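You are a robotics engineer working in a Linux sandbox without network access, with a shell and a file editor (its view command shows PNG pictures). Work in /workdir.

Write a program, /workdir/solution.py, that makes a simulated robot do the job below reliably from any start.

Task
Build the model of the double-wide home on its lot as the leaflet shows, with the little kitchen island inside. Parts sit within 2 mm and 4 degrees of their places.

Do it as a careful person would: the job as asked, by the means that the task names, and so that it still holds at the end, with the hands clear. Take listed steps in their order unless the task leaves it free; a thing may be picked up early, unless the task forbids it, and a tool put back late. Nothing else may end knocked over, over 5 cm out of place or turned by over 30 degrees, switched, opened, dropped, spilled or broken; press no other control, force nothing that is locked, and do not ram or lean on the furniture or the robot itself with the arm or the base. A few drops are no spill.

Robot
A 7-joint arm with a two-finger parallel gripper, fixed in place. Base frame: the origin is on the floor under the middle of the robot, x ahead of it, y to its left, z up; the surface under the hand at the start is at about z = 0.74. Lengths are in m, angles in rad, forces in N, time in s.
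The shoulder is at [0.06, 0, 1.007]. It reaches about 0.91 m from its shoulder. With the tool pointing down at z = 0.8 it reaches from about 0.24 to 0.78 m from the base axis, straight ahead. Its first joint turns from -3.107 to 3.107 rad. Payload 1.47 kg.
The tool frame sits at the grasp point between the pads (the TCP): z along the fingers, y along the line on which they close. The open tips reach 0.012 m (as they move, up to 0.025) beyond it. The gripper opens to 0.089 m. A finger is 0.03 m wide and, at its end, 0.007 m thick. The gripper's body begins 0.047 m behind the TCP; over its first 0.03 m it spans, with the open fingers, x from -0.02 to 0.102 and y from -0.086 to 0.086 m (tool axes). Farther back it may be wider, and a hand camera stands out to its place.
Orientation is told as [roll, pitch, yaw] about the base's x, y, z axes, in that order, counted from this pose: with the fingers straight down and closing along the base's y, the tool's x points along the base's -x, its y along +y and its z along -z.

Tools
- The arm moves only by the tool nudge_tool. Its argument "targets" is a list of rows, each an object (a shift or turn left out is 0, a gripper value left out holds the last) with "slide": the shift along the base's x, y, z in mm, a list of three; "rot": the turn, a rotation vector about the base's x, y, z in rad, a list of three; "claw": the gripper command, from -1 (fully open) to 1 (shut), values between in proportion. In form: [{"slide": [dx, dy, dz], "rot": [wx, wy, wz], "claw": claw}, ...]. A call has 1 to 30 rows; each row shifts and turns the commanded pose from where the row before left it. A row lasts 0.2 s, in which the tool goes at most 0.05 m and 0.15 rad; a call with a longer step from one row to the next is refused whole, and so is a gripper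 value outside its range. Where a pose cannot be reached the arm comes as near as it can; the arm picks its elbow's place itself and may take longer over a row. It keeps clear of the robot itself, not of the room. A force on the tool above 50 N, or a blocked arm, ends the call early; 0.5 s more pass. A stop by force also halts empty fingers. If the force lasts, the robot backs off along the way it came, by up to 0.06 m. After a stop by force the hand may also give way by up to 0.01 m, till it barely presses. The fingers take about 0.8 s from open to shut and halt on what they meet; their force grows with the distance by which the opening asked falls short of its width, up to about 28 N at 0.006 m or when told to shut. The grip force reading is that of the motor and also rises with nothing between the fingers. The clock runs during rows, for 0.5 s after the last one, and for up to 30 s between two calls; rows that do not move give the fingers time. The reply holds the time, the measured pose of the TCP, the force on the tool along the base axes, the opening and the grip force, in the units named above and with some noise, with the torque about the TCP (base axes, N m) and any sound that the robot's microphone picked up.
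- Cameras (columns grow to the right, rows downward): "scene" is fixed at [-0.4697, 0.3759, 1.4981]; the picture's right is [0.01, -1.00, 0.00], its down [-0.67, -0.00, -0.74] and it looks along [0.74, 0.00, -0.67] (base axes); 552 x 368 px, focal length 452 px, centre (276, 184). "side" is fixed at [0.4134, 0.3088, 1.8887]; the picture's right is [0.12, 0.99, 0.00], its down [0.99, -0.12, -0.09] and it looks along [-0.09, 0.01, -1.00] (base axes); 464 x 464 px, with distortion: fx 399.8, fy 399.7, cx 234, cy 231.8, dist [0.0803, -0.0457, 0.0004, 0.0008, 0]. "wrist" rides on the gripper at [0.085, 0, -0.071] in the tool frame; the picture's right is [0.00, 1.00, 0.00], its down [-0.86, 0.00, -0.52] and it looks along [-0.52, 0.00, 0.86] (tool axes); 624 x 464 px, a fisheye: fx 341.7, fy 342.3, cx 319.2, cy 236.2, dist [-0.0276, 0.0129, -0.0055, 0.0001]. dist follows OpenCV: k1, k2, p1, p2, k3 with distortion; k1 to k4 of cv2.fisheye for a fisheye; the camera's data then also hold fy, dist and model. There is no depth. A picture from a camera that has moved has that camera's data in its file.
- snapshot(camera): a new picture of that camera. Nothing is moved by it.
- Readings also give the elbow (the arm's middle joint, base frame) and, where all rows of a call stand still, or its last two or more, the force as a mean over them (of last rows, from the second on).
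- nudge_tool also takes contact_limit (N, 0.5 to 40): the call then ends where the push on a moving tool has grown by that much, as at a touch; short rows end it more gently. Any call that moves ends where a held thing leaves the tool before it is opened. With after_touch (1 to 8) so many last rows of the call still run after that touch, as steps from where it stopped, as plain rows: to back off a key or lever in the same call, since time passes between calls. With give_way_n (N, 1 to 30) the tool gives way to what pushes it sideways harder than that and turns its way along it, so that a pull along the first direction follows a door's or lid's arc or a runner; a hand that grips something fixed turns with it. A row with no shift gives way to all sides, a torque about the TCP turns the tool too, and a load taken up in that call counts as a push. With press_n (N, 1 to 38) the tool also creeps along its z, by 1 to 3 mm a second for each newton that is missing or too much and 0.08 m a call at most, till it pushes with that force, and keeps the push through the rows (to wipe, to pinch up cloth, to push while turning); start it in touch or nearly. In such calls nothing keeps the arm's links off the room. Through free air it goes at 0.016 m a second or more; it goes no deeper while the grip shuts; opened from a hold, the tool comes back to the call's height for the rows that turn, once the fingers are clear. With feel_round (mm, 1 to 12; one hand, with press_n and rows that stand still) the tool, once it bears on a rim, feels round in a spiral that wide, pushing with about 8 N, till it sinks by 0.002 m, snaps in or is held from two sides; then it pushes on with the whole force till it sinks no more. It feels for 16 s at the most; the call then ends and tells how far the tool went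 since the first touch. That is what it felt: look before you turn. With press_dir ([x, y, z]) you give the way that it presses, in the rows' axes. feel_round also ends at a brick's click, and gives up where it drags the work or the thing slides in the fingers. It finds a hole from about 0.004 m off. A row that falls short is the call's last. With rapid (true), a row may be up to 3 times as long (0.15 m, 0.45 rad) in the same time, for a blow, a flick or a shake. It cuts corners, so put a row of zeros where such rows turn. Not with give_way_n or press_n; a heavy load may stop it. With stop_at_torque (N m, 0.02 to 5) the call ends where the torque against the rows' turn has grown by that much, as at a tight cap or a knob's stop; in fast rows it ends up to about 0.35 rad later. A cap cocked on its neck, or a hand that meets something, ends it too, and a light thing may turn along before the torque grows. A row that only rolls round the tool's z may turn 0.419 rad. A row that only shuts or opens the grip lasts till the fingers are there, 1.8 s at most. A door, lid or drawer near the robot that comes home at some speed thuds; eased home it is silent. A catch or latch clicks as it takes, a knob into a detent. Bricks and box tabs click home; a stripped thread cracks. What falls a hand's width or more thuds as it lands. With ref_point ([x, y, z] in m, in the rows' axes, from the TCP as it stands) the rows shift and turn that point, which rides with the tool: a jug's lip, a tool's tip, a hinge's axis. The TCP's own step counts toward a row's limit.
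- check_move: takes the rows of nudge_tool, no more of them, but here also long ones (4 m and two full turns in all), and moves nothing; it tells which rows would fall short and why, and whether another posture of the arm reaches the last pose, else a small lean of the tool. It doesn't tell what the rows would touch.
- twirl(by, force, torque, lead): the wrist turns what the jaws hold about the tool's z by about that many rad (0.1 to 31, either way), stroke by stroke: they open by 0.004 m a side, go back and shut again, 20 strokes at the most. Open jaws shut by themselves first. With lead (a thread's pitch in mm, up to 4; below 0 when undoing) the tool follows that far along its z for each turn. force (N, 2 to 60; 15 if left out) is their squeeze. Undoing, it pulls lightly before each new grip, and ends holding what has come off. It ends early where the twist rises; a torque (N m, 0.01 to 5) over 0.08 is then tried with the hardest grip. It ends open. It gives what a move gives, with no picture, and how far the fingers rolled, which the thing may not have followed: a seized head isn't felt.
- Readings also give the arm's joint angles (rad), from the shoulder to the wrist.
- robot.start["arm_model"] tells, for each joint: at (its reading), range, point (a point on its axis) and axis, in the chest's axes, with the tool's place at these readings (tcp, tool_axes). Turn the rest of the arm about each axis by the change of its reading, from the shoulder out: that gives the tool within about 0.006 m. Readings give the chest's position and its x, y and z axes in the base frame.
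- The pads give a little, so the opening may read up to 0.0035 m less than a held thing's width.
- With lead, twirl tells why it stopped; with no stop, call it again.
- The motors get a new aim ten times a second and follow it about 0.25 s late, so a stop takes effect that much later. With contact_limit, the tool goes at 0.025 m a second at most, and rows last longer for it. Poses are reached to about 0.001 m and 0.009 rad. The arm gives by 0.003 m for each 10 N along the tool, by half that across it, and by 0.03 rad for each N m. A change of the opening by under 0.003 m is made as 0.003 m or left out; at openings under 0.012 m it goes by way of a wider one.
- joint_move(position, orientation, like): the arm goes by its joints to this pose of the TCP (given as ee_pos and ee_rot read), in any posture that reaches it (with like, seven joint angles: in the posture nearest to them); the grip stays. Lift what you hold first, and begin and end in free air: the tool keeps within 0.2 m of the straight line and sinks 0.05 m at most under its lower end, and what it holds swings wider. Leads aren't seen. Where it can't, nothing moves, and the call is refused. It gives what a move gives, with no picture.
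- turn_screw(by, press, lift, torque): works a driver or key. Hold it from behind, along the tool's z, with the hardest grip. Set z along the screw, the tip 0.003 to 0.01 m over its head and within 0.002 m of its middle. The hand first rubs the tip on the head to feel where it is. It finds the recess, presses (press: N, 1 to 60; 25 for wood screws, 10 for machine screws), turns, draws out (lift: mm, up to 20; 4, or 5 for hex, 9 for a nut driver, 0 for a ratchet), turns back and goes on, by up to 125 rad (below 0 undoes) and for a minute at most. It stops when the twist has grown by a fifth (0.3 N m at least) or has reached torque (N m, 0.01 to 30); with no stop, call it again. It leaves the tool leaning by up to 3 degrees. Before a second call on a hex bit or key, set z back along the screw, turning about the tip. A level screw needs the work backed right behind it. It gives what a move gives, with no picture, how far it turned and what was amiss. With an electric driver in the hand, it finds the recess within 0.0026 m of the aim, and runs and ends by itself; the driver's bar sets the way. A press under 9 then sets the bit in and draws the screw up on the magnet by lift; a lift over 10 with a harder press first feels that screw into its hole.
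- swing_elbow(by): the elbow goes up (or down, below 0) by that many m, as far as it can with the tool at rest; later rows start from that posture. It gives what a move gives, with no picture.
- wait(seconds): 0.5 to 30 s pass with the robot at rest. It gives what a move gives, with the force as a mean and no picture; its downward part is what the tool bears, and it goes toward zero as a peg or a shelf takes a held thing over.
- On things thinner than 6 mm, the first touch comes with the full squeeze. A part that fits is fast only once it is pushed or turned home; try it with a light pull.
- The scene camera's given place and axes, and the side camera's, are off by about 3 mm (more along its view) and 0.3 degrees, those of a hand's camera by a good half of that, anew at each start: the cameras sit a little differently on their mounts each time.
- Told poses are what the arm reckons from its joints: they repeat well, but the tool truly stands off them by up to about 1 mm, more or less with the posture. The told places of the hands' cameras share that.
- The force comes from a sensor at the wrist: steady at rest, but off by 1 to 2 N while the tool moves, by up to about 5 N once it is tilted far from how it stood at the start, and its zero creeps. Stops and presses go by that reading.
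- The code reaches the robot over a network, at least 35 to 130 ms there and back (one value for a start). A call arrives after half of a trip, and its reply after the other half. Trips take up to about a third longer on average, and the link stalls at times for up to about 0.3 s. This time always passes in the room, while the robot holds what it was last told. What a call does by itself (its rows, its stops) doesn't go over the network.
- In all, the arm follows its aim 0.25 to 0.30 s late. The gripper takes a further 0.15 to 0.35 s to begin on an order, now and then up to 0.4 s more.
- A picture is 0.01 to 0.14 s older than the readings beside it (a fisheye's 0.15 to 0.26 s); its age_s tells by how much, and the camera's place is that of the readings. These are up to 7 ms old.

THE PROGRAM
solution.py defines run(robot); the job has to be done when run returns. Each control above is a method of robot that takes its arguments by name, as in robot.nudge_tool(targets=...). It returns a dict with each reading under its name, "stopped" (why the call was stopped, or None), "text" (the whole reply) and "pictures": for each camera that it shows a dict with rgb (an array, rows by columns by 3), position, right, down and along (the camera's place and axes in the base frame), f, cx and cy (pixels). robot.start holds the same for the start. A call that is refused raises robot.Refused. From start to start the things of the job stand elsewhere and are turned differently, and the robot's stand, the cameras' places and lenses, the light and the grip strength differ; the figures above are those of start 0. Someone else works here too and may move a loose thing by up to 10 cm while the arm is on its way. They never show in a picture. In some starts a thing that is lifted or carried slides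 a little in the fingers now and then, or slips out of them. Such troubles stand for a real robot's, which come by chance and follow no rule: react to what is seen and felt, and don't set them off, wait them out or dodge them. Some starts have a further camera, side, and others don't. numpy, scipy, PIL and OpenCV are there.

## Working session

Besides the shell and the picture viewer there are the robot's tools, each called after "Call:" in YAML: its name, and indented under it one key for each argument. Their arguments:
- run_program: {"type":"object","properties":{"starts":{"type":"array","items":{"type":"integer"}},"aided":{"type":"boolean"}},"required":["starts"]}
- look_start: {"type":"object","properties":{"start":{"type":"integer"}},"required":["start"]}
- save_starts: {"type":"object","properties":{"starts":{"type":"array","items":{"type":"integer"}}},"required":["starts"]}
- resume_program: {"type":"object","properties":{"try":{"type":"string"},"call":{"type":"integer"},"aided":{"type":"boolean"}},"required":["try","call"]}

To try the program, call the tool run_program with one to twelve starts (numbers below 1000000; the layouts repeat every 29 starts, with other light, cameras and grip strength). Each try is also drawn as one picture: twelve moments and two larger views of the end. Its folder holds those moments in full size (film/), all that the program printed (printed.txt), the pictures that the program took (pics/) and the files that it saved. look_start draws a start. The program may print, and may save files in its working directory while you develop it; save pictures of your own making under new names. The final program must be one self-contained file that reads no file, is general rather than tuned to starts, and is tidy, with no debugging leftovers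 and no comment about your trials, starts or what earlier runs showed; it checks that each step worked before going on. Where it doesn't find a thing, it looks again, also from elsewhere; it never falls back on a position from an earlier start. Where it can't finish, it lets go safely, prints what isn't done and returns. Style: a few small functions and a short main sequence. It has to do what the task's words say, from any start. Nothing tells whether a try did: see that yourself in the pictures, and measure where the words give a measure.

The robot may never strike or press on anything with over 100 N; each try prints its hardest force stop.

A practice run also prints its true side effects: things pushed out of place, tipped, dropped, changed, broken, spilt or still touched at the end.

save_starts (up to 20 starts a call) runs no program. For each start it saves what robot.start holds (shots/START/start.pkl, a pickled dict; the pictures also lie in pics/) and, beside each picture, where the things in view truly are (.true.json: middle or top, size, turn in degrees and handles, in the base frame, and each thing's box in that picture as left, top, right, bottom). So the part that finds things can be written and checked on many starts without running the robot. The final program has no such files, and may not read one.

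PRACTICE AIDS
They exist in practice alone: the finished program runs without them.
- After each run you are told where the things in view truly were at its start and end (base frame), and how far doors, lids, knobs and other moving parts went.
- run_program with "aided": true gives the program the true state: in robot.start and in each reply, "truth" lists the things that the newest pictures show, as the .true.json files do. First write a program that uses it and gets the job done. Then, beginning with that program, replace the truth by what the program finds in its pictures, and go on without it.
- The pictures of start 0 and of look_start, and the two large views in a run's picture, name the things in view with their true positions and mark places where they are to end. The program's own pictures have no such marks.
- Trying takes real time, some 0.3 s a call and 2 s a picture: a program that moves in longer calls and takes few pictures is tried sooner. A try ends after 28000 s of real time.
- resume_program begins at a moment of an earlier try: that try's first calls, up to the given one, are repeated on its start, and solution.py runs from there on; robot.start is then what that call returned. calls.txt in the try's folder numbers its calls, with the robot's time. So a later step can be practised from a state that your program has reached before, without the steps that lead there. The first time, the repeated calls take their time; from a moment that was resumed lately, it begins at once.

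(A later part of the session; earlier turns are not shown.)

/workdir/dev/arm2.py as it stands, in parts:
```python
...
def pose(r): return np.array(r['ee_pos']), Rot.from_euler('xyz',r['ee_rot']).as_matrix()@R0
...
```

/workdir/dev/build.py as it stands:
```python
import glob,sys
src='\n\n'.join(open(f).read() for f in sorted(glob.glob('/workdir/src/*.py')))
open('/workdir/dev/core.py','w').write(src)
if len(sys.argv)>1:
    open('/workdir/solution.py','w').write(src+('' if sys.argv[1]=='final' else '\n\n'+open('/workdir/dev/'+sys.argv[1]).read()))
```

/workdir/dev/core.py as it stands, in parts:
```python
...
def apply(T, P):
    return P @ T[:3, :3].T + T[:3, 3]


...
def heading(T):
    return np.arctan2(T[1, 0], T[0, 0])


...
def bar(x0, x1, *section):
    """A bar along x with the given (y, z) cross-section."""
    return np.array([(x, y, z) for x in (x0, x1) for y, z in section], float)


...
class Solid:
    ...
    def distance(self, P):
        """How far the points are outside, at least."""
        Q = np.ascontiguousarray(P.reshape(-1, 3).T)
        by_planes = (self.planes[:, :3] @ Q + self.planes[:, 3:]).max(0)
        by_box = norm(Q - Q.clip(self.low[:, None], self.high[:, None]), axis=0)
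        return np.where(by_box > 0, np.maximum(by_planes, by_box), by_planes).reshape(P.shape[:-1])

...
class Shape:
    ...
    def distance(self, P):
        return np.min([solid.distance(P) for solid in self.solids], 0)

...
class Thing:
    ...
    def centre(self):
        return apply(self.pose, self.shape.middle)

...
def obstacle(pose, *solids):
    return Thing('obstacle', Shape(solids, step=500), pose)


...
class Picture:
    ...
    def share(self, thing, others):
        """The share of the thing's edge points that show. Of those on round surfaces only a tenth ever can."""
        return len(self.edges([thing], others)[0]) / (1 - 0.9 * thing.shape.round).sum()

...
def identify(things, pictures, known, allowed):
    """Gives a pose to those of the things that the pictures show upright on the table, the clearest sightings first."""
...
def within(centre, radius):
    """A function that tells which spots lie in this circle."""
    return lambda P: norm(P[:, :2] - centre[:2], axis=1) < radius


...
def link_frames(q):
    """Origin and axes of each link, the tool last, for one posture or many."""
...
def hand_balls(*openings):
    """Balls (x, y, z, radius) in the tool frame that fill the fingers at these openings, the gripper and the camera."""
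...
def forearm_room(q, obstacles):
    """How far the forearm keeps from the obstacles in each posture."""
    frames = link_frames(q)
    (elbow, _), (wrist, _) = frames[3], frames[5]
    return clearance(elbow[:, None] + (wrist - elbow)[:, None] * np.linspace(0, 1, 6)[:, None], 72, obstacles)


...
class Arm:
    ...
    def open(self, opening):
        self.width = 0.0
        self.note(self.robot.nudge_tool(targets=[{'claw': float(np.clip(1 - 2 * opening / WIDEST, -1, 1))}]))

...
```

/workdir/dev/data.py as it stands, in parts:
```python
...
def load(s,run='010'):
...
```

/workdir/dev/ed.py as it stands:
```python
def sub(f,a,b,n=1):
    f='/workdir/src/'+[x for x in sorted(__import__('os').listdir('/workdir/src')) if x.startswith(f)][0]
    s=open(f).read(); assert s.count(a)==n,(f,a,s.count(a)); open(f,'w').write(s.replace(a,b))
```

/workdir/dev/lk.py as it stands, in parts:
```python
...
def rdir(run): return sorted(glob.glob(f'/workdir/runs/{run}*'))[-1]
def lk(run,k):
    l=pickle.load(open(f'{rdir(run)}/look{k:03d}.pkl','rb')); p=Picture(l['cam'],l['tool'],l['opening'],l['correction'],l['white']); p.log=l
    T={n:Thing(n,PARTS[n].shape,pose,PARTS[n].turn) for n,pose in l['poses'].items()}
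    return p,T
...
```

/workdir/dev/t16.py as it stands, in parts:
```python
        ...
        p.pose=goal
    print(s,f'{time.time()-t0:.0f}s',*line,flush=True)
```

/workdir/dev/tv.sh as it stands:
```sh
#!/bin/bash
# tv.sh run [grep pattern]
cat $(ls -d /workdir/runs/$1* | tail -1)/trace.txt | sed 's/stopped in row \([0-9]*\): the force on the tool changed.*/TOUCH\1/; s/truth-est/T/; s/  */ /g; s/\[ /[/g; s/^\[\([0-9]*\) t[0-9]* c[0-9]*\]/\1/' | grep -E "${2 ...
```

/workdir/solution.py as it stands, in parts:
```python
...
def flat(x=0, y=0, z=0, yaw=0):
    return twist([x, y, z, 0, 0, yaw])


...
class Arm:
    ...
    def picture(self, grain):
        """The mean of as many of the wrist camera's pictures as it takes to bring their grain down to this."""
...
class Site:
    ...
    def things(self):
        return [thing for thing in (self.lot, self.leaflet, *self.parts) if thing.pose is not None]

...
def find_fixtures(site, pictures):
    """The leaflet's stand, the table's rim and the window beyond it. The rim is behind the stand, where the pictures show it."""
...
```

```bash
cd /workdir/dev; ./tv.sh 041_start2008 | grep -n "look 08[4-9]\|look 09[0-4]" ; ./tv.sh 041_start2008 | awk '/look 8[4-9] |look 9[0-4] /{f=1} f{print} /look 95 /{exit}' | cut -c1-190 | head -70; cat chk.py | head -40
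```

```text
482 look 84 sight 
482 fit:is_there ridge cap+0 0.87 sh0.23 [0.3 -0.1 0. ] [-0. 0. -0.] T [-0. -1.1 -0.2] yaw -0.4 tilt 0/0
484 nudge [0 0 0] 1.0 -> [299.5 -421.1 780.9] F [-0.3 0.6 0.2] op 17.9 
485 PICKED miss [0.4 -0. 0.2] op -0.10000000000000142
501 look 85 sight INHAND [1. -0.3 -0.9] tilt 0
501 fit:sight_building lot+7 0.80 sh0.27 [0.6 -0.2 0.5] [2. 2. 2.] T [-1.2 -1.1 -0.6] yaw 0.3 tilt 0/0
501 fit:sight_load ridge cap+0 0.71 sh0.23 [-0.3 0.5 -0. ] [-1. 0. 2.] T [-0.7 1.3 0.9] yaw 0.5 tilt 0/0
501 fit:sight_load ridge cap+0 0.76 sh0.23 [0.9 0.5 -0.5] [-0. 5. 2.] T [-0.7 -0.1 0.5] yaw 0.5 tilt 0/0
504 look 86 sight INHAND [0.6 0. 0.2] tilt 0
504 fit:sight_building lot+7 0.78 sh0.23 [-0.8 -0.1 0.4] [2. -1. -1.] T [-1.1 -0.4 -0.5] yaw 0.4 tilt 0/0
504 fit:sight_load ridge cap+0 0.68 sh0.21 [-0.1 0.2 -0. ] [-0. 0. -0.] T [-0.6 1. -0.2] yaw 0.5 tilt 0/0
504 fit:sight_load ridge cap+0 0.78 sh0.21 [1.4 0.2 -0.8] [-0. 6. -0.] T [-0.7 -0.6 -0.8] yaw 0.5 tilt 0/0
507 look 87 sight INHAND [0.7 -0.3 -0.9] tilt 0
507 fit:sight_building lot+7 0.85 sh0.23 [0.8 0. 0.3] [2. 2. 1.] T [-1. -1.1 -0.4] yaw 0.3 tilt 0/0
507 fit:sight_load ridge cap+0 0.76 sh0.21 [0.2 -0.2 0. ] [0. 0. -0.] T [-0.8 -0.6 0.3] yaw 0.5 tilt 0/0
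507 fit:sight_load ridge cap+0 0.77 sh0.21 [0.2 -0.2 -0. ] [0. 1. -0.] T [-0.8 -0.6 0.2] yaw 0.5 tilt 0/0
509 nudge [-0.04 -0.05 -24. ] 0 -> [376.4 58.2 847.4] F [-0.5 0.5 0.8] op 17.9 TOUCH20
510 PRESS 5.5 {} from 0.7 to 0.6 [0.2 0. ]
511 PRESS 9 {} from 0.6 to 0.6 [0.1 0.1]
512 nudge [0 0 0] 0.37 -> [376.6 58.2 847.4] F [-0.2 0.3 0.4] op 28.0 
515 look 88 check_seat 
515 fit:sight_building lot+7 0.85 sh0.22 [0. -0.5 0.7] [1. 2. -0.] T [-1.4 -1. -0.8] yaw 0.3 tilt 0/0
515 fit:check_seat ridge cap+0 0.90 sh0.20 [1.2 -0.5 0.5] [1. -7. -2.] T [-0.9 -0.8 -0.7] yaw 0.4 tilt 0/0
515 PLAN porch 4.1 w57.8 at [0. -9. 26.4] lean 0/0 skew [0. 0. 0.] head -90 to [0. -0. 1.] [297. 11. 753.]
517 nudge [0 0 0] -0.53 -> [376. 58. 876.7] F [-0.4 0.4 0.3] op 68.0 
523 look 89 sight 
523 fit:is_there porch+0 0.81 sh0.69 [-0.4 -1. 0. ] [-0. -0. 3.] T [-0.8 -1.1 -0. ] yaw -0.4 tilt 0/0
526 look 90 sight 
526 fit:is_there porch+0 0.74 sh0.69 [-0.4 0.5 0. ] [0. 0. -2.] T [-1.3 -0.7 -0. ] yaw -0.3 tilt 0/0
529 look 91 sight 
529 fit:is_there porch+0 0.78 sh0.69 [0.6 0. 0. ] [0. 0. 2.] T [-0.7 -0.6 -0.1] yaw -0.4 tilt 0/0
530 nudge [0 0 0] 1.0 -> [528.7 419.6 766.8] F [-0.4 0.2 0.5] op 58.0 
531 PICKED miss [0. 0. -0.3] op 0.20000000000000284
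546 look 92 sight INHAND [-0. 0.5 0.5] tilt 0
546 fit:sight_building lot+8 0.79 sh0.48 [0.2 -1.4 0.9] [-2. 3. -1.] T [0.1 -0.8 -0.9] yaw 0.4 tilt 0/0
546 fit:sight_load porch+0 0.91 sh0.69 [-0.6 0.8 -0.1] [-2. -0. 1.] T [-0.6 -0.4 -0.5] yaw 0.4 tilt 0/0
546 fit:sight_load porch+0 0.91 sh0.69 [-0.6 0.8 -0.1] [-2. -2. 1.] T [-0.6 -0.4 -0.5] yaw 0.4 tilt 0/0
550 look 93 sight INHAND [-0.1 0.3 0. ] tilt 0
550 fit:sight_building lot+8 0.76 sh0.35 [-0.3 1.1 0.4] [1. 0. 0.] T [-1. -1. -0.5] yaw 0.4 tilt 0/0
550 fit:sight_load porch+0 0.91 sh0.61 [-0.1 0.4 -0. ] [-0. -0. 1.] T [-0.6 -0.8 -0.1] yaw 0.4 tilt 0/0
550 fit:sight_load porch+0 0.87 sh0.61 [0.2 0.3 -0.3] [-0. 2. 1.] T [-0.3 -0.8 -0.4] yaw 0.4 tilt 0/0
553 look 94 sight INHAND [-0.1 -0.4 -0.3] tilt 0
553 fit:sight_building lot+8 0.78 sh0.36 [0.2 -0.1 0.6] [0. 0. 1.] T [-0.9 -0.9 -0.6] yaw 0.3 tilt 0/0
553 fit:sight_load porch+0 0.88 sh0.60 [0. -0.4 -0. ] [1. -0. 1.] T [-0.6 -1.1 0.2] yaw 0.5 tilt 0/0
553 fit:sight_load porch+0 0.88 sh0.60 [0.3 -0.4 -0.3] [1. 2. 1.] T [-0.3 -1.1 -0.1] yaw 0.5 tilt 0/0
556 PRESS 5.5 {} from 0.0 to -0.6 [0.1 -0.1]
557 PRESS 9 {} from -0.6 to -0.6 [0.1 0. ]
558 nudge [0 0 0] -0.53 -> [287. 10.6 778.7] F [-0.4 -0.1 0. ] op 68.0 
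561 look 95 check_seat 
# chk.py run... : summary of a run's trace
import sys,glob,subprocess
for r in sys.argv[1:]:
  for d in sorted(glob.glob(f'/workdir/runs/{r}*')):
    n=d.split('/')[-1]; print('==',n)
    print(subprocess.run(f"./tv.sh {n} 'FAIL|CHAOS|REFUS|SWING|missing \\[.+\\]|PRESS 5.5 \\{{.f' | cut -c1-130",shell=True,capture_output=True,text=True).stdout,end='')
```

```bash
cd /workdir/dev; export OMP_NUM_THREADS=1 OPENBLAS_NUM_THREADS=1; cat > t36.py <<'EOF'
import pickle,numpy as np
from core import *
np.set_printoptions(precision=2,suppress=True,linewidth=170)
for k in list(range(86,100)):
    L=pickle.load(open(f'/workdir/runs/041_start2008/look{k:03d}.pkl','rb'))
    t=[t for t in L['truth'] if 'leaflet' in t['name']]
    print(k,L['by'],L['tool'][:3,3],L['q'],[(x['centre'],x['yaw']) for x in t])
L=pickle.load(open(f'/workdir/runs/041_start2008/look091.pkl','rb'))
P=L['poses']['leaflet']; print(P)
ob=obstacle(P, bar(-210, 210, (-47, 0), (47, 0), (3, 300), (8, 300)))
for k in (89,90,91):
    L=pickle.load(open(f'/workdir/runs/041_start2008/look{k:03d}.pkl','rb'))
    b=hand_balls(L['opening'])
    c=apply(L['tool'],b[:,:3]); d=ob.shape.distance(apply(inv(P),c))-b[:,3]
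    print(k,'hand',d.min(),b[d.argmin()],apply(inv(P),c[d.argmin()]),'forearm',forearm_room(L['q'][None],[ob]))
    fr=link_frames(L['q'])
    for p,R in fr: print('   ',apply(inv(P),p))
EOF
python3 t36.py; grep -n "" /workdir/runs/041_start2008/calls.txt | sed -n 515,535p | cut -c1-200
```

```text
86 sight [376.2  59.7 871.9] [ 0.2  -0.36 -0.01  2.7  -0.    0.81 -1.32] [([0.532, 0.103, 0.89], -88.0)]
87 sight [375.7  57.7 870.7] [ 0.19 -0.36 -0.01  2.7  -0.01  0.81 -1.32] [([0.532, 0.103, 0.89], -88.0)]
88 check_seat [375.9  58.  873.7] [ 0.19 -0.37 -0.01  2.7  -0.01  0.81 -1.32] [([0.532, 0.103, 0.89], -88.0)]
89 sight [528.  418.8 874.5] [ 0.76  0.63 -0.05  1.43  0.03  1.09 -1.02] [([0.532, 0.103, 0.89], -88.0)]
90 sight [527.8 420.8 796.6] [ 0.76  0.73 -0.03  1.49  0.03  0.92 -1.02] [([0.533, 0.102, 0.89], -89.0)]
91 sight [528.7 419.6 766.7] [ 0.75  0.78 -0.03  1.5   0.02  0.86 -1.02] [([0.536, 0.101, 0.89], -89.0)]
92 sight [281.9  12.1 884.1] [ 0.11 -0.86 -0.06  2.96 -0.06  1.04 -2.98] [([0.536, 0.101, 0.89], -89.0)]
93 sight [279.8  11.2 797.7] [ 0.27 -0.59 -0.32  3.1  -0.3   0.63 -2.84] [([0.536, 0.101, 0.89], -89.0)]
94 sight [286.9  10.9 797.4] [ 0.28 -0.55 -0.33  3.08 -0.3   0.61 -2.85] [([0.536, 0.101, 0.89], -89.0)]
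95 check_seat [286.4  10.5 806.7] [ 0.28 -0.59 -0.33  3.07 -0.3   0.67 -2.84] [([0.536, 0.101, 0.89], -89.0)]
96 sight [374.  565.4 882. ] [ 1.12  0.81 -0.01  1.09 -0.14  1.35  2.28] []
97 sight [373.9 565.5 798.4] [ 1.12  0.89 -0.01  1.19 -0.14  1.17  2.3 ] []
98 look_at [381.9 596.1 907.2] [ 1.05  0.67  0.02  1.31  0.02  1.03 -0.22] []
99 look_at [337.8 567.3 905.5] [ 1.26  0.5   0.01  1.63 -0.66  0.95  1.67] []
[[ -0.02   1.     0.   538.52]
 [ -1.    -0.02  -0.   124.67]
 [ -0.    -0.     1.   740.  ]
 [  0.     0.     0.     1.  ]]
89 hand 12.853546043953742 [ -44.    0. -108.   28.] [-250.85   -8.45  242.55] forearm [15.]
    [ 134.22 -475.96  266.94]
    [ 134.22 -475.96  266.94]
    [  12.79 -354.29  504.21]
    [ -15.45 -322.47  473.45]
    [-243.52  -71.92  381.13]
    [-243.52  -71.92  381.13]
    [-293.61  -15.97  133.86]
90 hand 14.680016198255743 [ -44.    0. -108.   28.] [-252.68   -8.35  164.57] forearm [3.04]
    [ 134.22 -475.96  266.94]
    [ 134.22 -475.96  266.94]
    [  -2.84 -336.4   485.09]
    [ -29.04 -307.38  450.05]
    [-244.93  -72.53  303.25]
    [-244.93  -72.53  303.25]
    [-295.14  -17.13   55.88]
91 hand 13.494229443369676 [ -44.    0. -108.   28.] [-251.49   -7.42  134.67] forearm [-3.03]
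    [ 134.22 -475.96  266.94]
    [ 134.22 -475.96  266.94]
    [  -9.56 -327.78  474.83]
    [ -34.5  -300.1   437.85]
    [-244.13  -71.35  273.4 ]
    [-244.13  -71.35  273.4 ]
    [-294.58  -15.53   26.16]
515:515 744.4 s snapshot
516:516 747.1 s nudge_tool
517:517 748.5 s nudge_tool
518:518 749.3 s nudge_tool
519:519 751.0 s joint_move
520:520 752.2 s joint_move
521:521 753.4 s joint_move
522:522 754.5 s wait
523:523 754.6 s snapshot
524:524 758.6 s nudge_tool
525:525 759.7 s wait
526:526 759.8 s snapshot
527:527 761.9 s nudge_tool
528:528 763.0 s wait
529:529 763.1 s snapshot
530:530 765.2 s nudge_tool
531:531 766.4 s nudge_tool
532:532 768.0 s nudge_tool
533:533 769.2 s joint_move
534:534 770.3 s joint_move
535:535 771.4 s joint_move
```

```bash
cd /workdir/dev; export OMP_NUM_THREADS=1 OPENBLAS_NUM_THREADS=1; cat > t37.py <<'EOF'
import pickle,numpy as np,glob
from core import *
np.set_printoptions(precision=2,suppress=True,linewidth=170)
for d in sorted(glob.glob('/workdir/runs/041_*')):
    last=None
    for f in sorted(glob.glob(d+'/look*.pkl')):
        L=pickle.load(open(f,'rb'))
        t=[t for t in L['truth'] or [] if 'leaflet' in t['name']]
        if t and 'leaflet' in L['poses']:
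            P=L['poses']['leaflet']; s=(tuple(t[0]['centre']),t[0]['yaw'])
            if s!=last: print(d[-9:],f[-7:-4],t[0]['centre'],t[0].get('size'),t[0]['yaw'],'in est frame',apply(inv(P),1000*np.array(t[0]['centre'])),np.degrees(heading(P)).round(1))
            last=s
EOF
python3 t37.py
```

```text
start1003 001 [0.638, 0.092, 0.89] [0.42, 0.095, 0.3] -90.0 in est frame [  2.4   -0.03 150.  ] -89.9
start2002 001 [0.54, 0.011, 0.89] [0.42, 0.095, 0.3] -90.0 in est frame [  2.25   1.44 150.04] -89.9
start2005 001 [0.639, 0.098, 0.89] [0.42, 0.095, 0.3] -90.0 in est frame [ -1.09   0.1  150.  ] -90.4
start2008 001 [0.532, 0.103, 0.89] [0.42, 0.095, 0.3] -88.0 in est frame [ 21.77  -6.11 150.01] -91.2
start2008 090 [0.533, 0.102, 0.89] [0.42, 0.095, 0.3] -89.0 in est frame [ 22.75  -5.09 150.01] -91.2
start2008 091 [0.536, 0.101, 0.89] [0.42, 0.095, 0.3] -89.0 in est frame [ 23.69  -2.07 150.01] -91.2
start2011 001 [0.589, 0.042, 0.89] [0.42, 0.095, 0.3] -90.0 in est frame [  3.76  -1.05 150.  ] -89.8
start2011 066 [0.514, -0.83, 0.873] [0.42, 0.193, 0.265] -90.0 in est frame [875.54 -78.69 133.42] -89.8
start2011 068 [0.589, 0.042, 0.89] [0.42, 0.095, 0.3] -90.0 in est frame [  3.76  -1.05 150.  ] -89.8
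start2014 001 [0.584, 0.059, 0.89] [0.42, 0.095, 0.3] -90.0 in est frame [ -1.56  -2.6  150.03] -89.8
start2017 001 [0.493, 0.41, 0.89] [0.42, 0.095, 0.3] -45.0 in est frame [  0.32   0.26 149.99] -44.8
start2020 004 [0.524, 0.031, 0.89] [0.42, 0.095, 0.3] -90.0 in est frame [ -1.83   1.11 150.07] -89.5
start2023 001 [0.422, 0.481, 0.89] [0.42, 0.095, 0.3] -45.0 in est frame [ -0.37  -2.92 150.  ] -45.0
start2023 052 [0.422, 0.48, 0.89] [0.42, 0.095, 0.3] -45.0 in est frame [  0.34  -3.62 150.  ] -45.0
```

```bash
cd /workdir/dev; export OMP_NUM_THREADS=1 OPENBLAS_NUM_THREADS=1; cat lk.py | head -30; ls -d ../runs/*/ | while read d; do [ -f $d/look008.pkl ] && echo -n "$(basename $d) "; done
```

```text
from data import *
import glob
PARTS={p.name:p for p in kit(None)}; PARTS['lot']=Thing('lot',SHAPES['model lot']); PARTS['leaflet']=Thing('leaflet',SHAPES['model leaflet'])
def rdir(run): return sorted(glob.glob(f'/workdir/runs/{run}*'))[-1]
def lk(run,k):
    l=pickle.load(open(f'{rdir(run)}/look{k:03d}.pkl','rb')); p=Picture(l['cam'],l['tool'],l['opening'],l['correction'],l['white']); p.log=l
    T={n:Thing(n,PARTS[n].shape,pose,PARTS[n].turn) for n,pose in l['poses'].items()}
    return p,T
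if __name__=='__main__':
    run=sys.argv[1]; ims=[]
    for a in sys.argv[2:]:
        p,T=lk(run,int(a.rstrip('o'))); ims.append(overlay(p,list(T.values()) if a.endswith('o') else [],k=1))
    C.sheet(ims,min(3,len(ims)),'/workdir/view/a.png',sys.argv[2:])
012_start9 013_start9 015_start1 015_start9 016_start1 016_start2 016_start3 016_start4 018_start10 018_start12 018_start5 018_start6 018_start7 018_start8 019_start13 019_start4 020_start100 020_start101 021_start102 021_start103 022_start119 022_start138 023_start127 023_start139 023_start148 024_start120 024_start124 024_start128 024_start134 024_start142 024_start143 025_start116 025_start117 025_start118 025_start121 025_start122 025_start123 025_start125 025_start126 028_start131 028_start133 028_start135 028_start140 028_start150 028_start167 031_start129 031_start130 031_start132 031_start135 031_start179 031_start196 032_start136 032_start137 032_start141 032_start144 032_start203 032_start218 032_start220 032_start227 032_start235 032_start241 033_start293 033_start294 033_start296 033_start298 033_start301 033_start302 033_start308 033_start314 033_start316 033_start317 033_start318 034_start308 034_start313 035_start313 037_start313 039_start1003 039_start1021 041_start1003 041_start2002 041_start2005 041_start2008 041_start2011 041_start2014 041_start2017 041_start2020 041_start2023 
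```

```bash
cd /workdir/dev; export OMP_NUM_THREADS=1 OPENBLAS_NUM_THREADS=1; cat > t38.py <<'EOF'
from lk import *
import time
np.set_printoptions(precision=1,suppress=True,linewidth=170)
runs=[d.split('/')[-1] for d in sorted(glob.glob('/workdir/runs/0[234]*')) if glob.glob(d+'/look009.pkl')]
for run in runs[int(sys.argv[1])::2]:
  try:
    Ls=[lk(run,k) for k in range(0,16) if glob.glob(f'{rdir(run)}/look{k:03d}.pkl')]
    k1=next(k for k,(p,T) in enumerate(Ls) if len(T)>4)
    T=Ls[k1][1]; corr=Ls[k1][0].log['correction']
    views=[p for p,_ in Ls[k1-6:k1]]
    for p in views: p.pose=p.told@corr
    tr=[t for p,_ in Ls[:k1] for t in p.log['truth'] or [] if t['name']=='model leaflet']
    if not tr: continue
    t=min(tr,key=lambda t:norm(1000*np.array(t['centre'])-T['leaflet'].pose[:3,3]))
    def err(P): return np.r_[apply(inv(P),1000*np.array(t['centre']))[:2],(t['yaw']-np.degrees(heading(P))+180)%360-180]
    e0=err(T['leaflet'].pose); t0=time.time()
    identify([T['leaflet']],views[:2],[T['lot']],within(T['leaflet'].centre(),250)); e1=err(T['leaflet'].pose)
    print(run,e0,e1,f'{time.time()-t0:.0f}s',[round(p.share(T['leaflet'],[]),2) for p in views],flush=True)
  except Exception as e: print(run,'ERR',repr(e)[:80])
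EOF
(timeout 550 python3 t38.py 0 > /tmp/a0 &  timeout 550 python3 t38.py 1 > /tmp/a1; wait); sort /tmp/a0 /tmp/a1 | cut -c1-130
```

```text
020_start100 [ 3.5 -1.6 -0.3] [ 0.2 -3.5 -0.2] 2s [np.float64(0.11), np.float64(0.23), np.float64(0.16), np.float64(0.2), np.float
020_start101 [-1.   0.4  0. ] [-1.   0.4  0. ] 1s [np.float64(0.11), np.float64(0.2), np.float64(0.15), np.float64(0.19), np.float
021_start102 [-0.5 -2.6  0. ] [-1.6 -3.   0.2] 2s [np.float64(0.1), np.float64(0.2), np.float64(0.15), np.float64(0.19), np.float6
021_start103 [-1.1 -3.9  0.1] [-1.2 -3.1  0.1] 1s [np.float64(0.1), np.float64(0.23), np.float64(0.16), np.float64(0.21), np.float
022_start119 [ 0.8 -1.3 -0.4] [-0.3 -0.1 -0.4] 1s [np.float64(0.08), np.float64(0.23), np.float64(0.15), np.float64(0.19), np.floa
022_start138 [-0.7 -1.  -0.3] [ 0.1 -2.2 -0.1] 2s [np.float64(0.1), np.float64(0.22), np.float64(0.16), np.float64(0.2), np.float6
023_start127 [ 0.1 -2.4  0.1] [-2.3 -2.1  0.2] 1s [np.float64(0.08), np.float64(0.22), np.float64(0.15), np.float64(0.19), np.floa
023_start139 [ 2.7 -2.4  0.2] [-0.9 -1.9  0.2] 1s [np.float64(0.08), np.float64(0.22), np.float64(0.15), np.float64(0.19), np.floa
023_start148 [-0.8 -1.4 -0.3] [-1.3 -0.3 -0.3] 1s [np.float64(0.08), np.float64(0.23), np.float64(0.15), np.float64(0.19), np.floa
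024_start120 [-0.9 -2.3  0.5] [-0.9 -1.4  0.5] 1s [np.float64(0.1), np.float64(0.23), np.float64(0.16), np.float64(0.2), np.float6
024_start124 [ 3.2 -4.8  0.7] [-0.4 -3.5  0.5] 2s [np.float64(0.12), np.float64(0.22), np.float64(0.17), np.float64(0.22), np.floa
024_start128 [ 0.8 -1.5  0. ] [-0.9 -2.5 -0. ] 2s [np.float64(0.11), np.float64(0.2), np.float64(0.15), np.float64(0.2), np.float6
024_start134 [-7.7 -8.6  0.8] [-2.3 -1.2 -0.3] 2s [np.float64(0.12), np.float64(0.22), np.float64(0.17), np.float64(0.22), np.floa
024_start142 [ 0.6  3.1 -0. ] [-1.1 -1.5 -0. ] 1s [np.float64(0.13), np.float64(0.21), np.float64(0.18), np.float64(0.23), np.floa
024_start143 [ 2.5 -3.6 -0.1] [-2.  -1.5  0.1] 2s [np.float64(0.09), np.float64(0.21), np.float64(0.14), np.float64(0.23), np.floa
025_start116 [ 3.2 -1.2 -0.6] [-1.6 -1.7 -0.4] 2s [np.float64(0.1), np.float64(0.24), np.float64(0.16), np.float64(0.2), np.float6
025_start117 [ 0.4  1.3 -0.3] [ 0.4  1.3 -0.3] 1s [np.float64(0.12), np.float64(0.22), np.float64(0.17), np.float64(0.23), np.floa
025_start118 [-0.8 -1.5 -0. ] [-2.  -3.   0.1] 1s [np.float64(0.11), np.float64(0.2), np.float64(0.16), np.float64(0.2), np.float6
025_start121 [ 0.2 -2.4 -0. ] [-0.9 -2.1  0.1] 2s [np.float64(0.09), np.float64(0.21), np.float64(0.15), np.float64(0.19), np.floa
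025_start122 [-0.4 -0.8 -0.2] [-0.4 -0.8 -0.2] 1s [np.float64(0.09), np.float64(0.19), np.float64(0.12), np.float64(0.21), np.floa
025_start123 [ 2.2 -2.5  0.4] [-1.6 -3.   0.5] 2s [np.float64(0.11), np.float64(0.21), np.float64(0.16), np.float64(0.21), np.floa
025_start125 [-1.4 -1.  -0.3] [-4.2 -1.4 -0. ] 2s [np.float64(0.1), np.float64(0.2), np.float64(0.12), np.float64(0.21), np.float6
025_start126 [ 3.6 -0.8  0. ] [-1.9 -1.5  0. ] 2s [np.float64(0.1), np.float64(0.23), np.float64(0.16), np.float64(0.2), np.float6
028_start131 [-1.4 -3.1 -0.1] [-2.3 -3.   0.1] 2s [np.float64(0.1), np.float64(0.21), np.float64(0.15), np.float64(0.19), np.float
028_start133 [-0.9 -0.7 -0. ] [-1.4 -1.4  0.1] 2s [np.float64(0.12), np.float64(0.21), np.float64(0.16), np.float64(0.21), np.floa
028_start135 [ 1.5  0.9 -0.2] [-1.6 -1.7 -0. ] 2s [np.float64(0.11), np.float64(0.21), np.float64(0.16), np.float64(0.19), np.floa
028_start140 [-0.9 -1.3  0.3] [-0.9 -1.2  0.4] 2s [np.float64(0.1), np.float64(0.21), np.float64(0.15), np.float64(0.2), np.float6
028_start150 [ 0.  -2.1  0.1] [-2.3 -1.6  0.2] 2s [np.float64(0.08), np.float64(0.22), np.float64(0.15), np.float64(0.19), np.floa
028_start167 [ 1.2 -1.6 -0.1] [-0.8 -1.6  0. ] 2s [np.float64(0.1), np.float64(0.23), np.float64(0.16), np.float64(0.2), np.float6
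031_start129 [-0.4 -1.4 -0.1] [-1.3 -1.4 -0.1] 1s [np.float64(0.1), np.float64(0.22), np.float64(0.17), np.float64(0.21), np.float
031_start130 [0.8 2.8 0. ] [-1.1 -0.5  0.1] 2s [np.float64(0.11), np.float64(0.2), np.float64(0.15), np.float64(0.19), np.float64(
031_start132 [ 2.7 -3.6 -0.2] [-0.7 -2.2 -0.1] 1s [np.float64(0.1), np.float64(0.23), np.float64(0.16), np.float64(0.21), np.float
031_start135 [1.4 2.5 0. ] [-1.4 -1.9 -0.1] 2s [np.float64(0.11), np.float64(0.21), np.float64(0.16), np.float64(0.2), np.float64(
031_start179 [-0.2 -0.9  0.2] [-0.4 -0.5  0.1] 2s [np.float64(0.08), np.float64(0.22), np.float64(0.14), np.float64(0.18), np.floa
031_start196 [ 1.4 -3.1 -0.4] [-2.7 -3.5 -0.1] 2s [np.float64(0.09), np.float64(0.22), np.float64(0.15), np.float64(0.2), np.float
032_start136 [ 3.4  0.4 -0. ] [-1.7 -3.8  1.6] 2s [np.float64(0.12), np.float64(0.2), np.float64(0.16), np.float64(0.21), np.float
032_start137 [-2.2 -3.2  0.4] [-2.9 -1.8  0.6] 2s [np.float64(0.07), np.float64(0.2), np.float64(0.14), np.float64(0.23), np.float
032_start141 [ 1.1 -0.7  0.3] [-0.5 -1.6  0.1] 2s [np.float64(0.11), np.float64(0.22), np.float64(0.16), np.float64(0.2), np.float
032_start144 [ 1.  -0.7 -0. ] [-1.4 -1.8  0.3] 2s [np.float64(0.1), np.float64(0.23), np.float64(0.16), np.float64(0.2), np.float6
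032_start203 [ 1.5 -2.5 -0.5] [-2.2 -1.9 -0.3] 2s [np.float64(0.1), np.float64(0.23), np.float64(0.16), np.float64(0.2), np.float6
032_start218 [ 0.3 -1.7 -0. ] [-2.  -1.1 -0. ] 2s [np.float64(0.1), np.float64(0.21), np.float64(0.16), np.float64(0.2), np.float6
032_start220 [ 1.7 -3.7 -0.1] [-0.3 -2.8  0.2] 2s [np.float64(0.12), np.float64(0.21), np.float64(0.16), np.float64(0.21), np.floa
032_start227 [-0.8 -3.5  0.2] [-0.7 -2.9  0.3] 2s [np.float64(0.11), np.float64(0.22), np.float64(0.16), np.float64(0.2), np.float
032_start235 [ 0.6 -0.8 -0.3] [-1.  -0.6 -0.3] 2s [np.float64(0.07), np.float64(0.23), np.float64(0.16), np.float64(0.2), np.float
032_start241 [ 4.  -3.3  1.6] [-4.1 -1.9 -0.1] 2s [np.float64(0.08), np.float64(0.2), np.float64(0.13), np.float64(0.22), np.float
033_start293 [-2.1 -3.5 -0. ] [-1.6 -1.5 -0.1] 2s [np.float64(0.08), np.float64(0.23), np.float64(0.15), np.float64(0.19), np.floa
033_start294 [-1.2 -1.4  0.5] [-1.5 -1.2  0.5] 2s [np.float64(0.1), np.float64(0.22), np.float64(0.16), np.float64(0.21), np.float
033_start296 [ 2.6  0.6 -0.3] [ 2.6  0.6 -0.3] 2s [np.float64(0.09), np.float64(0.19), np.float64(0.12), np.float64(0.21), np.floa
033_start298 [ 0.8 -4.2  0.5] [ 0.3 -1.7  0.5] 2s [np.float64(0.12), np.float64(0.22), np.float64(0.16), np.float64(0.21), np.floa
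033_start301 [ 1.  -3.9  0.4] [-2.7 -1.  -0. ] 2s [np.float64(0.09), np.float64(0.22), np.float64(0.14), np.float64(0.2), np.float
033_start302 [ 0.4 -5.   0.2] [-2.2 -1.2  0.2] 2s [np.float64(0.1), np.float64(0.21), np.float64(0.15), np.float64(0.19), np.float
033_start308 [-0.3 -0.1 -0.3] [-0.1 -1.4 -0.1] 2s [np.float64(0.13), np.float64(0.21), np.float64(0.17), np.float64(0.21), np.floa
033_start314 [-1.5 -3.2  0.7] [-3.2 -1.4  0.3] 2s [np.float64(0.1), np.float64(0.22), np.float64(0.16), np.float64(0.2), np.float6
033_start316 [ 0.8 -4.9 -0. ] [-1.5 -0.4 -0.2] 2s [np.float64(0.11), np.float64(0.22), np.float64(0.17), np.float64(0.23), np.floa
033_start317 [ 3.3  0.4 -0.2] [-2.9 -0.5  0. ] 2s [np.float64(0.09), np.float64(0.21), np.float64(0.14), np.float64(0.22), np.floa
033_start318 [ 1.6 -1.8  0.3] [-1.5 -1.   0.3] 2s [np.float64(0.09), np.float64(0.23), np.float64(0.16), np.float64(0.2), np.float
034_start308 [-0.3 -0.3 -0.2] [-0.  -1.5 -0.1] 2s [np.float64(0.13), np.float64(0.21), np.float64(0.17), np.float64(0.21), np.floa
034_start313 [ 3.6 -0.4  0.2] [-1.5 -3.1  0.2] 2s [np.float64(0.08), np.float64(0.22), np.float64(0.15), np.float64(0.19), np.floa
035_start313 [ 3.6 -0.4  0.2] [-1.4 -3.   0.2] 1s [np.float64(0.08), np.float64(0.22), np.float64(0.15), np.float64(0.19), np.floa
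039_start1003 [ 2.4 -0.  -0.1] [ 2.4 -0.  -0.1] 1s [np.float64(0.13), np.float64(0.2), np.float64(0.17), np.float64(0.21), np.floa
039_start1021 [ 0.4  1.4 -0.1] [ 0.4  1.4 -0.1] 1s [np.float64(0.09), np.float64(0.19), np.float64(0.12), np.float64(0.2), np.floa
041_start1003 [ 2.4 -0.  -0.1] [ 0.5 -1.7  0.1] 1s [np.float64(0.13), np.float64(0.2), np.float64(0.17), np.float64(0.21), np.floa
041_start2002 [ 2.3  1.4 -0.1] [-0.6 -0.6 -0.3] 1s [np.float64(0.12), np.float64(0.23), np.float64(0.17), np.float64(0.22), np.flo
041_start2005 [-1.1  0.1  0.4] [-0.9 -0.9  0.4] 2s [np.float64(0.1), np.float64(0.22), np.float64(0.16), np.float64(0.2), np.float
041_start2008 [21.8 -6.1  3.2] [-0.5 -2.   0.4] 2s [np.float64(0.12), np.float64(0.22), np.float64(0.17), np.float64(0.22), np.flo
041_start2011 [ 3.8 -1.  -0.2] [-0.6 -1.9  0. ] 2s [np.float64(0.1), np.float64(0.22), np.float64(0.16), np.float64(0.21), np.floa
041_start2014 [-1.6 -2.6 -0.2] [-1.6 -2.3 -0.2] 1s [np.float64(0.1), np.float64(0.22), np.float64(0.16), np.float64(0.21), np.floa
041_start2017 [ 0.3  0.3 -0.2] [-1.3 -1.2  0.1] 2s [np.float64(0.1), np.float64(0.23), np.float64(0.17), np.float64(0.22), np.floa
041_start2020 [-1.8  1.1 -0.5] [-1.9 -1.6 -0.1] 2s [np.float64(0.11), np.float64(0.21), np.float64(0.16), np.float64(0.2), np.floa
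041_start2023 [-0.4 -2.9  0. ] [-1.2 -2.1  0.1] 2s [np.float64(0.09), np.float64(0.23), np.float64(0.16), np.float64(0.19), np.flo
```

```bash
cd /workdir/dev; export OMP_NUM_THREADS=1 OPENBLAS_NUM_THREADS=1; cp -r ../src src_v5; sed -i 's/for p in views: p.pose=p.told@corr/for p in views: p.pose=p.told/; s/,f.{time.time()-t0:.0f}s.,\[round.*\],flush/,flush/' t38.py
(timeout 550 python3 t38.py 0 > /tmp/a0 &  timeout 550 python3 t38.py 1 > /tmp/a1; wait); cat /tmp/a0 /tmp/a1 | python3 -c "
import sys,re,numpy as np
A=np.array([[float(x) for x in re.findall(r'-?\d+\.\d*',l.split(' ',1)[1])][:6] for l in sys.stdin if 'ERR' not in l])
print(len(A)); print('max',abs(A).max(0)); print('rms',(A**2).mean(0)**.5); print(A[abs(A[:,3:]/[5,5,1]).max(1)>1])"
```

```text
70
max [21.8  8.6  3.2  5.9  7.1  3.1]
rms [3.30214216 2.60145564 0.51630556 2.42543074 2.72886685 0.58492979]
[[ 3.5 -1.6 -0.3  0.3 -6.5 -0.3]
 [ 3.2 -4.8  0.7 -1.2 -7.1  0.5]
 [-7.7 -8.6  0.8 -5.5 -3.5 -0.3]
 [-0.9 -0.7 -0.  -2.  -4.4  1.8]
 [ 0.4 -5.   0.2 -5.9 -6.2  1.4]
 [-0.8 -1.5 -0.  -3.7 -4.8  3.1]
 [-1.4 -1.  -0.3 -5.3 -2.4 -0.1]
 [ 2.7 -3.6 -0.2 -0.  -5.4  0.6]
 [ 0.8 -4.9 -0.  -5.9 -4.9  0.1]
 [ 0.4  1.4 -0.1 -0.9 -1.9  1.4]]
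```

```bash
cd /workdir/dev; export OMP_NUM_THREADS=1 OPENBLAS_NUM_THREADS=1; sed -i 's/for p in views: p.pose=p.told$/for p in views: p.pose=p.told@corr/; s/views=\[p for p,_ in Ls\[k1-6:k1\]\]/views=[p for p,_ in Ls[max(k1-7,0):k1]]/; s/views\[:2\]/views/' t38.py; grep -n "views" t38.py
(timeout 570 python3 t38.py 0 > /tmp/a0 &  timeout 570 python3 t38.py 1 > /tmp/a1; wait); cat /tmp/a0 /tmp/a1 | python3 -c "
import sys,re,numpy as np
A=np.array([[float(x) for x in re.findall(r'-?\d+\.\d*',l.split(' ',1)[1])][:6] for l in sys.stdin if 'ERR' not in l])
print(len(A)); print('max',abs(A).max(0)); print('rms',(A**2).mean(0)**.5); print(A[abs(A[:,3:]/[5,5,1]).max(1)>1])"
```

```text
10:    views=[p for p,_ in Ls[max(k1-7,0):k1]]
11:    for p in views: p.pose=p.told@corr
17:    identify([T['leaflet']],views,[T['lot']],within(T['leaflet'].centre(),250)); e1=err(T['leaflet'].pose)
70
max [21.8  8.6  3.2  2.4  3.1  1.4]
rms [3.30214216 2.60145564 0.51630556 1.00035708 1.17126305 0.35777088]
[[-7.7 -8.6  0.8 -1.6  2.9 -1.4]
 [21.8 -6.1  3.2 -0.5 -3.1  1.4]]
```

```bash
cd /workdir/dev; export OMP_NUM_THREADS=1 OPENBLAS_NUM_THREADS=1; python3 - <<'EOF'
from ed import sub
sub('60','''    """The leaflet's stand, the table's rim and the window beyond it. The rim is behind the stand, where the pictures show it."""
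''','''    """Places the table, the leaflet's stand, the table's rim and the window. The rim is behind the stand, where the pictures show it."""
    site.table = site.leaflet.pose @ flat(x=(inv(site.leaflet.pose) @ site.lot.pose)[0, 3])
''')
sub('60','''    return [obstacle(site.leaflet.pose, bar(''','''    site.fixtures = [obstacle(site.leaflet.pose, bar(''')
sub('60','''    site.fixtures = find_fixtures(site, [])
    site.table = site.leaflet.pose @ flat(x=(inv(site.leaflet.pose) @ site.lot.pose)[0, 3])
''','''    find_fixtures(site, [])
''')
sub('60','''    for picture in views:
        picture.pose = picture.told @ site.correction
    identify(site.parts, views, site.things(), site.on_table)
    site.fixtures = find_fixtures(site, views)
''','''    for picture in pictures + views:
        picture.pose = picture.told @ site.correction
    identify([site.leaflet], pictures + views, [site.lot], within(site.leaflet.centre(), 250))
    identify(site.parts, views, site.things(), site.on_table)
    find_fixtures(site, views)
''')
EOF
python3 build.py final; cd ..; python3 -m pyflakes solution.py 2>&1 | head; python3 -c "import solution"; sed -n '/^def find_fixtures/,/^def sight_building/p' solution.py; grep -n "print\|open(\|truth\|pickle" solution.py; cp solution.py dev/final_v6.txt; md5sum solution.py
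```

```text
python3.13: No module named pyflakes
def find_fixtures(site, pictures):
    """Places the table, the leaflet's stand, the table's rim and the window. The rim is behind the stand, where the pictures show it."""
    site.table = site.leaflet.pose @ flat(x=(inv(site.leaflet.pose) @ site.lot.pose)[0, 3])
    rim = Thing('rim', rim_shape(), flat(*site.leaflet.pose[:2, 3], TABLE, heading(site.leaflet.pose)) @ flat(y=49))
    support, move = fit([rim], pictures, (0.01, 12, 0.01, 1e-4, 1e-4, 0.02), site.things(), rim.pose) if pictures else (0, None)
    rim.pose = move @ rim.pose if support > 0.5 else rim.pose
    window = obstacle(rim.pose, box(-2000, 2000, 63, 500, 0, 1000), box(-2000, 2000, 47, 500, 0, 68))
    site.fixtures = [obstacle(site.leaflet.pose, bar(-210, 210, (-47, 0), (47, 0), (3, 300), (8, 300))), rim, window]


def survey(site):
    """Finds the lot, the leaflet and the parts, and measures how the camera sits on the hand."""
    site.arm.rise(max(1100 - site.arm.tool[2, 3], 0))
    pictures = find_lot(site)
    find_fixtures(site, [])
    back = heading(site.table) + np.pi / 2
    pictures += [site.look_at(site.lot.centre(), 270, back + turn, 0.3) for turn in (np.pi / 2, -np.pi / 2)]
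    views = [site.look_at(apply(site.table, np.array([x, -140, 0])), 290, back) for x in (-440, -250, 250, 410)]
    pictures, views = list(filter(None, pictures)), list(filter(None, views))
    site.correction = calibrate(site.lot, pictures + views, [site.leaflet])
    for picture in pictures + views:
        picture.pose = picture.told @ site.correction
    identify([site.leaflet], pictures + views, [site.lot], within(site.leaflet.centre(), 250))
    identify(site.parts, views, site.things(), site.on_table)
    find_fixtures(site, views)
    search(site, site.arm.tool[:3, 3])


def sight_building(site, picture, about):
1012:    def open(self, opening):
1517:    arm.open(opening)
1539:    arm.open(0)
1550:    arm.open(arm.opening + SPARE)
1656:        arm.open(max(arm.opening + 4, 14))
1671:    arm.open(WIDEST)
1725:    print(f'{part.name}: {why}')
1759:        print(f'Stopped: {why}')
1764:        print('Not built in:', ', '.join(part.name for part in site.to_do()))
069413633a706a4ea10a5ee2e808d8cc  solution.py
```

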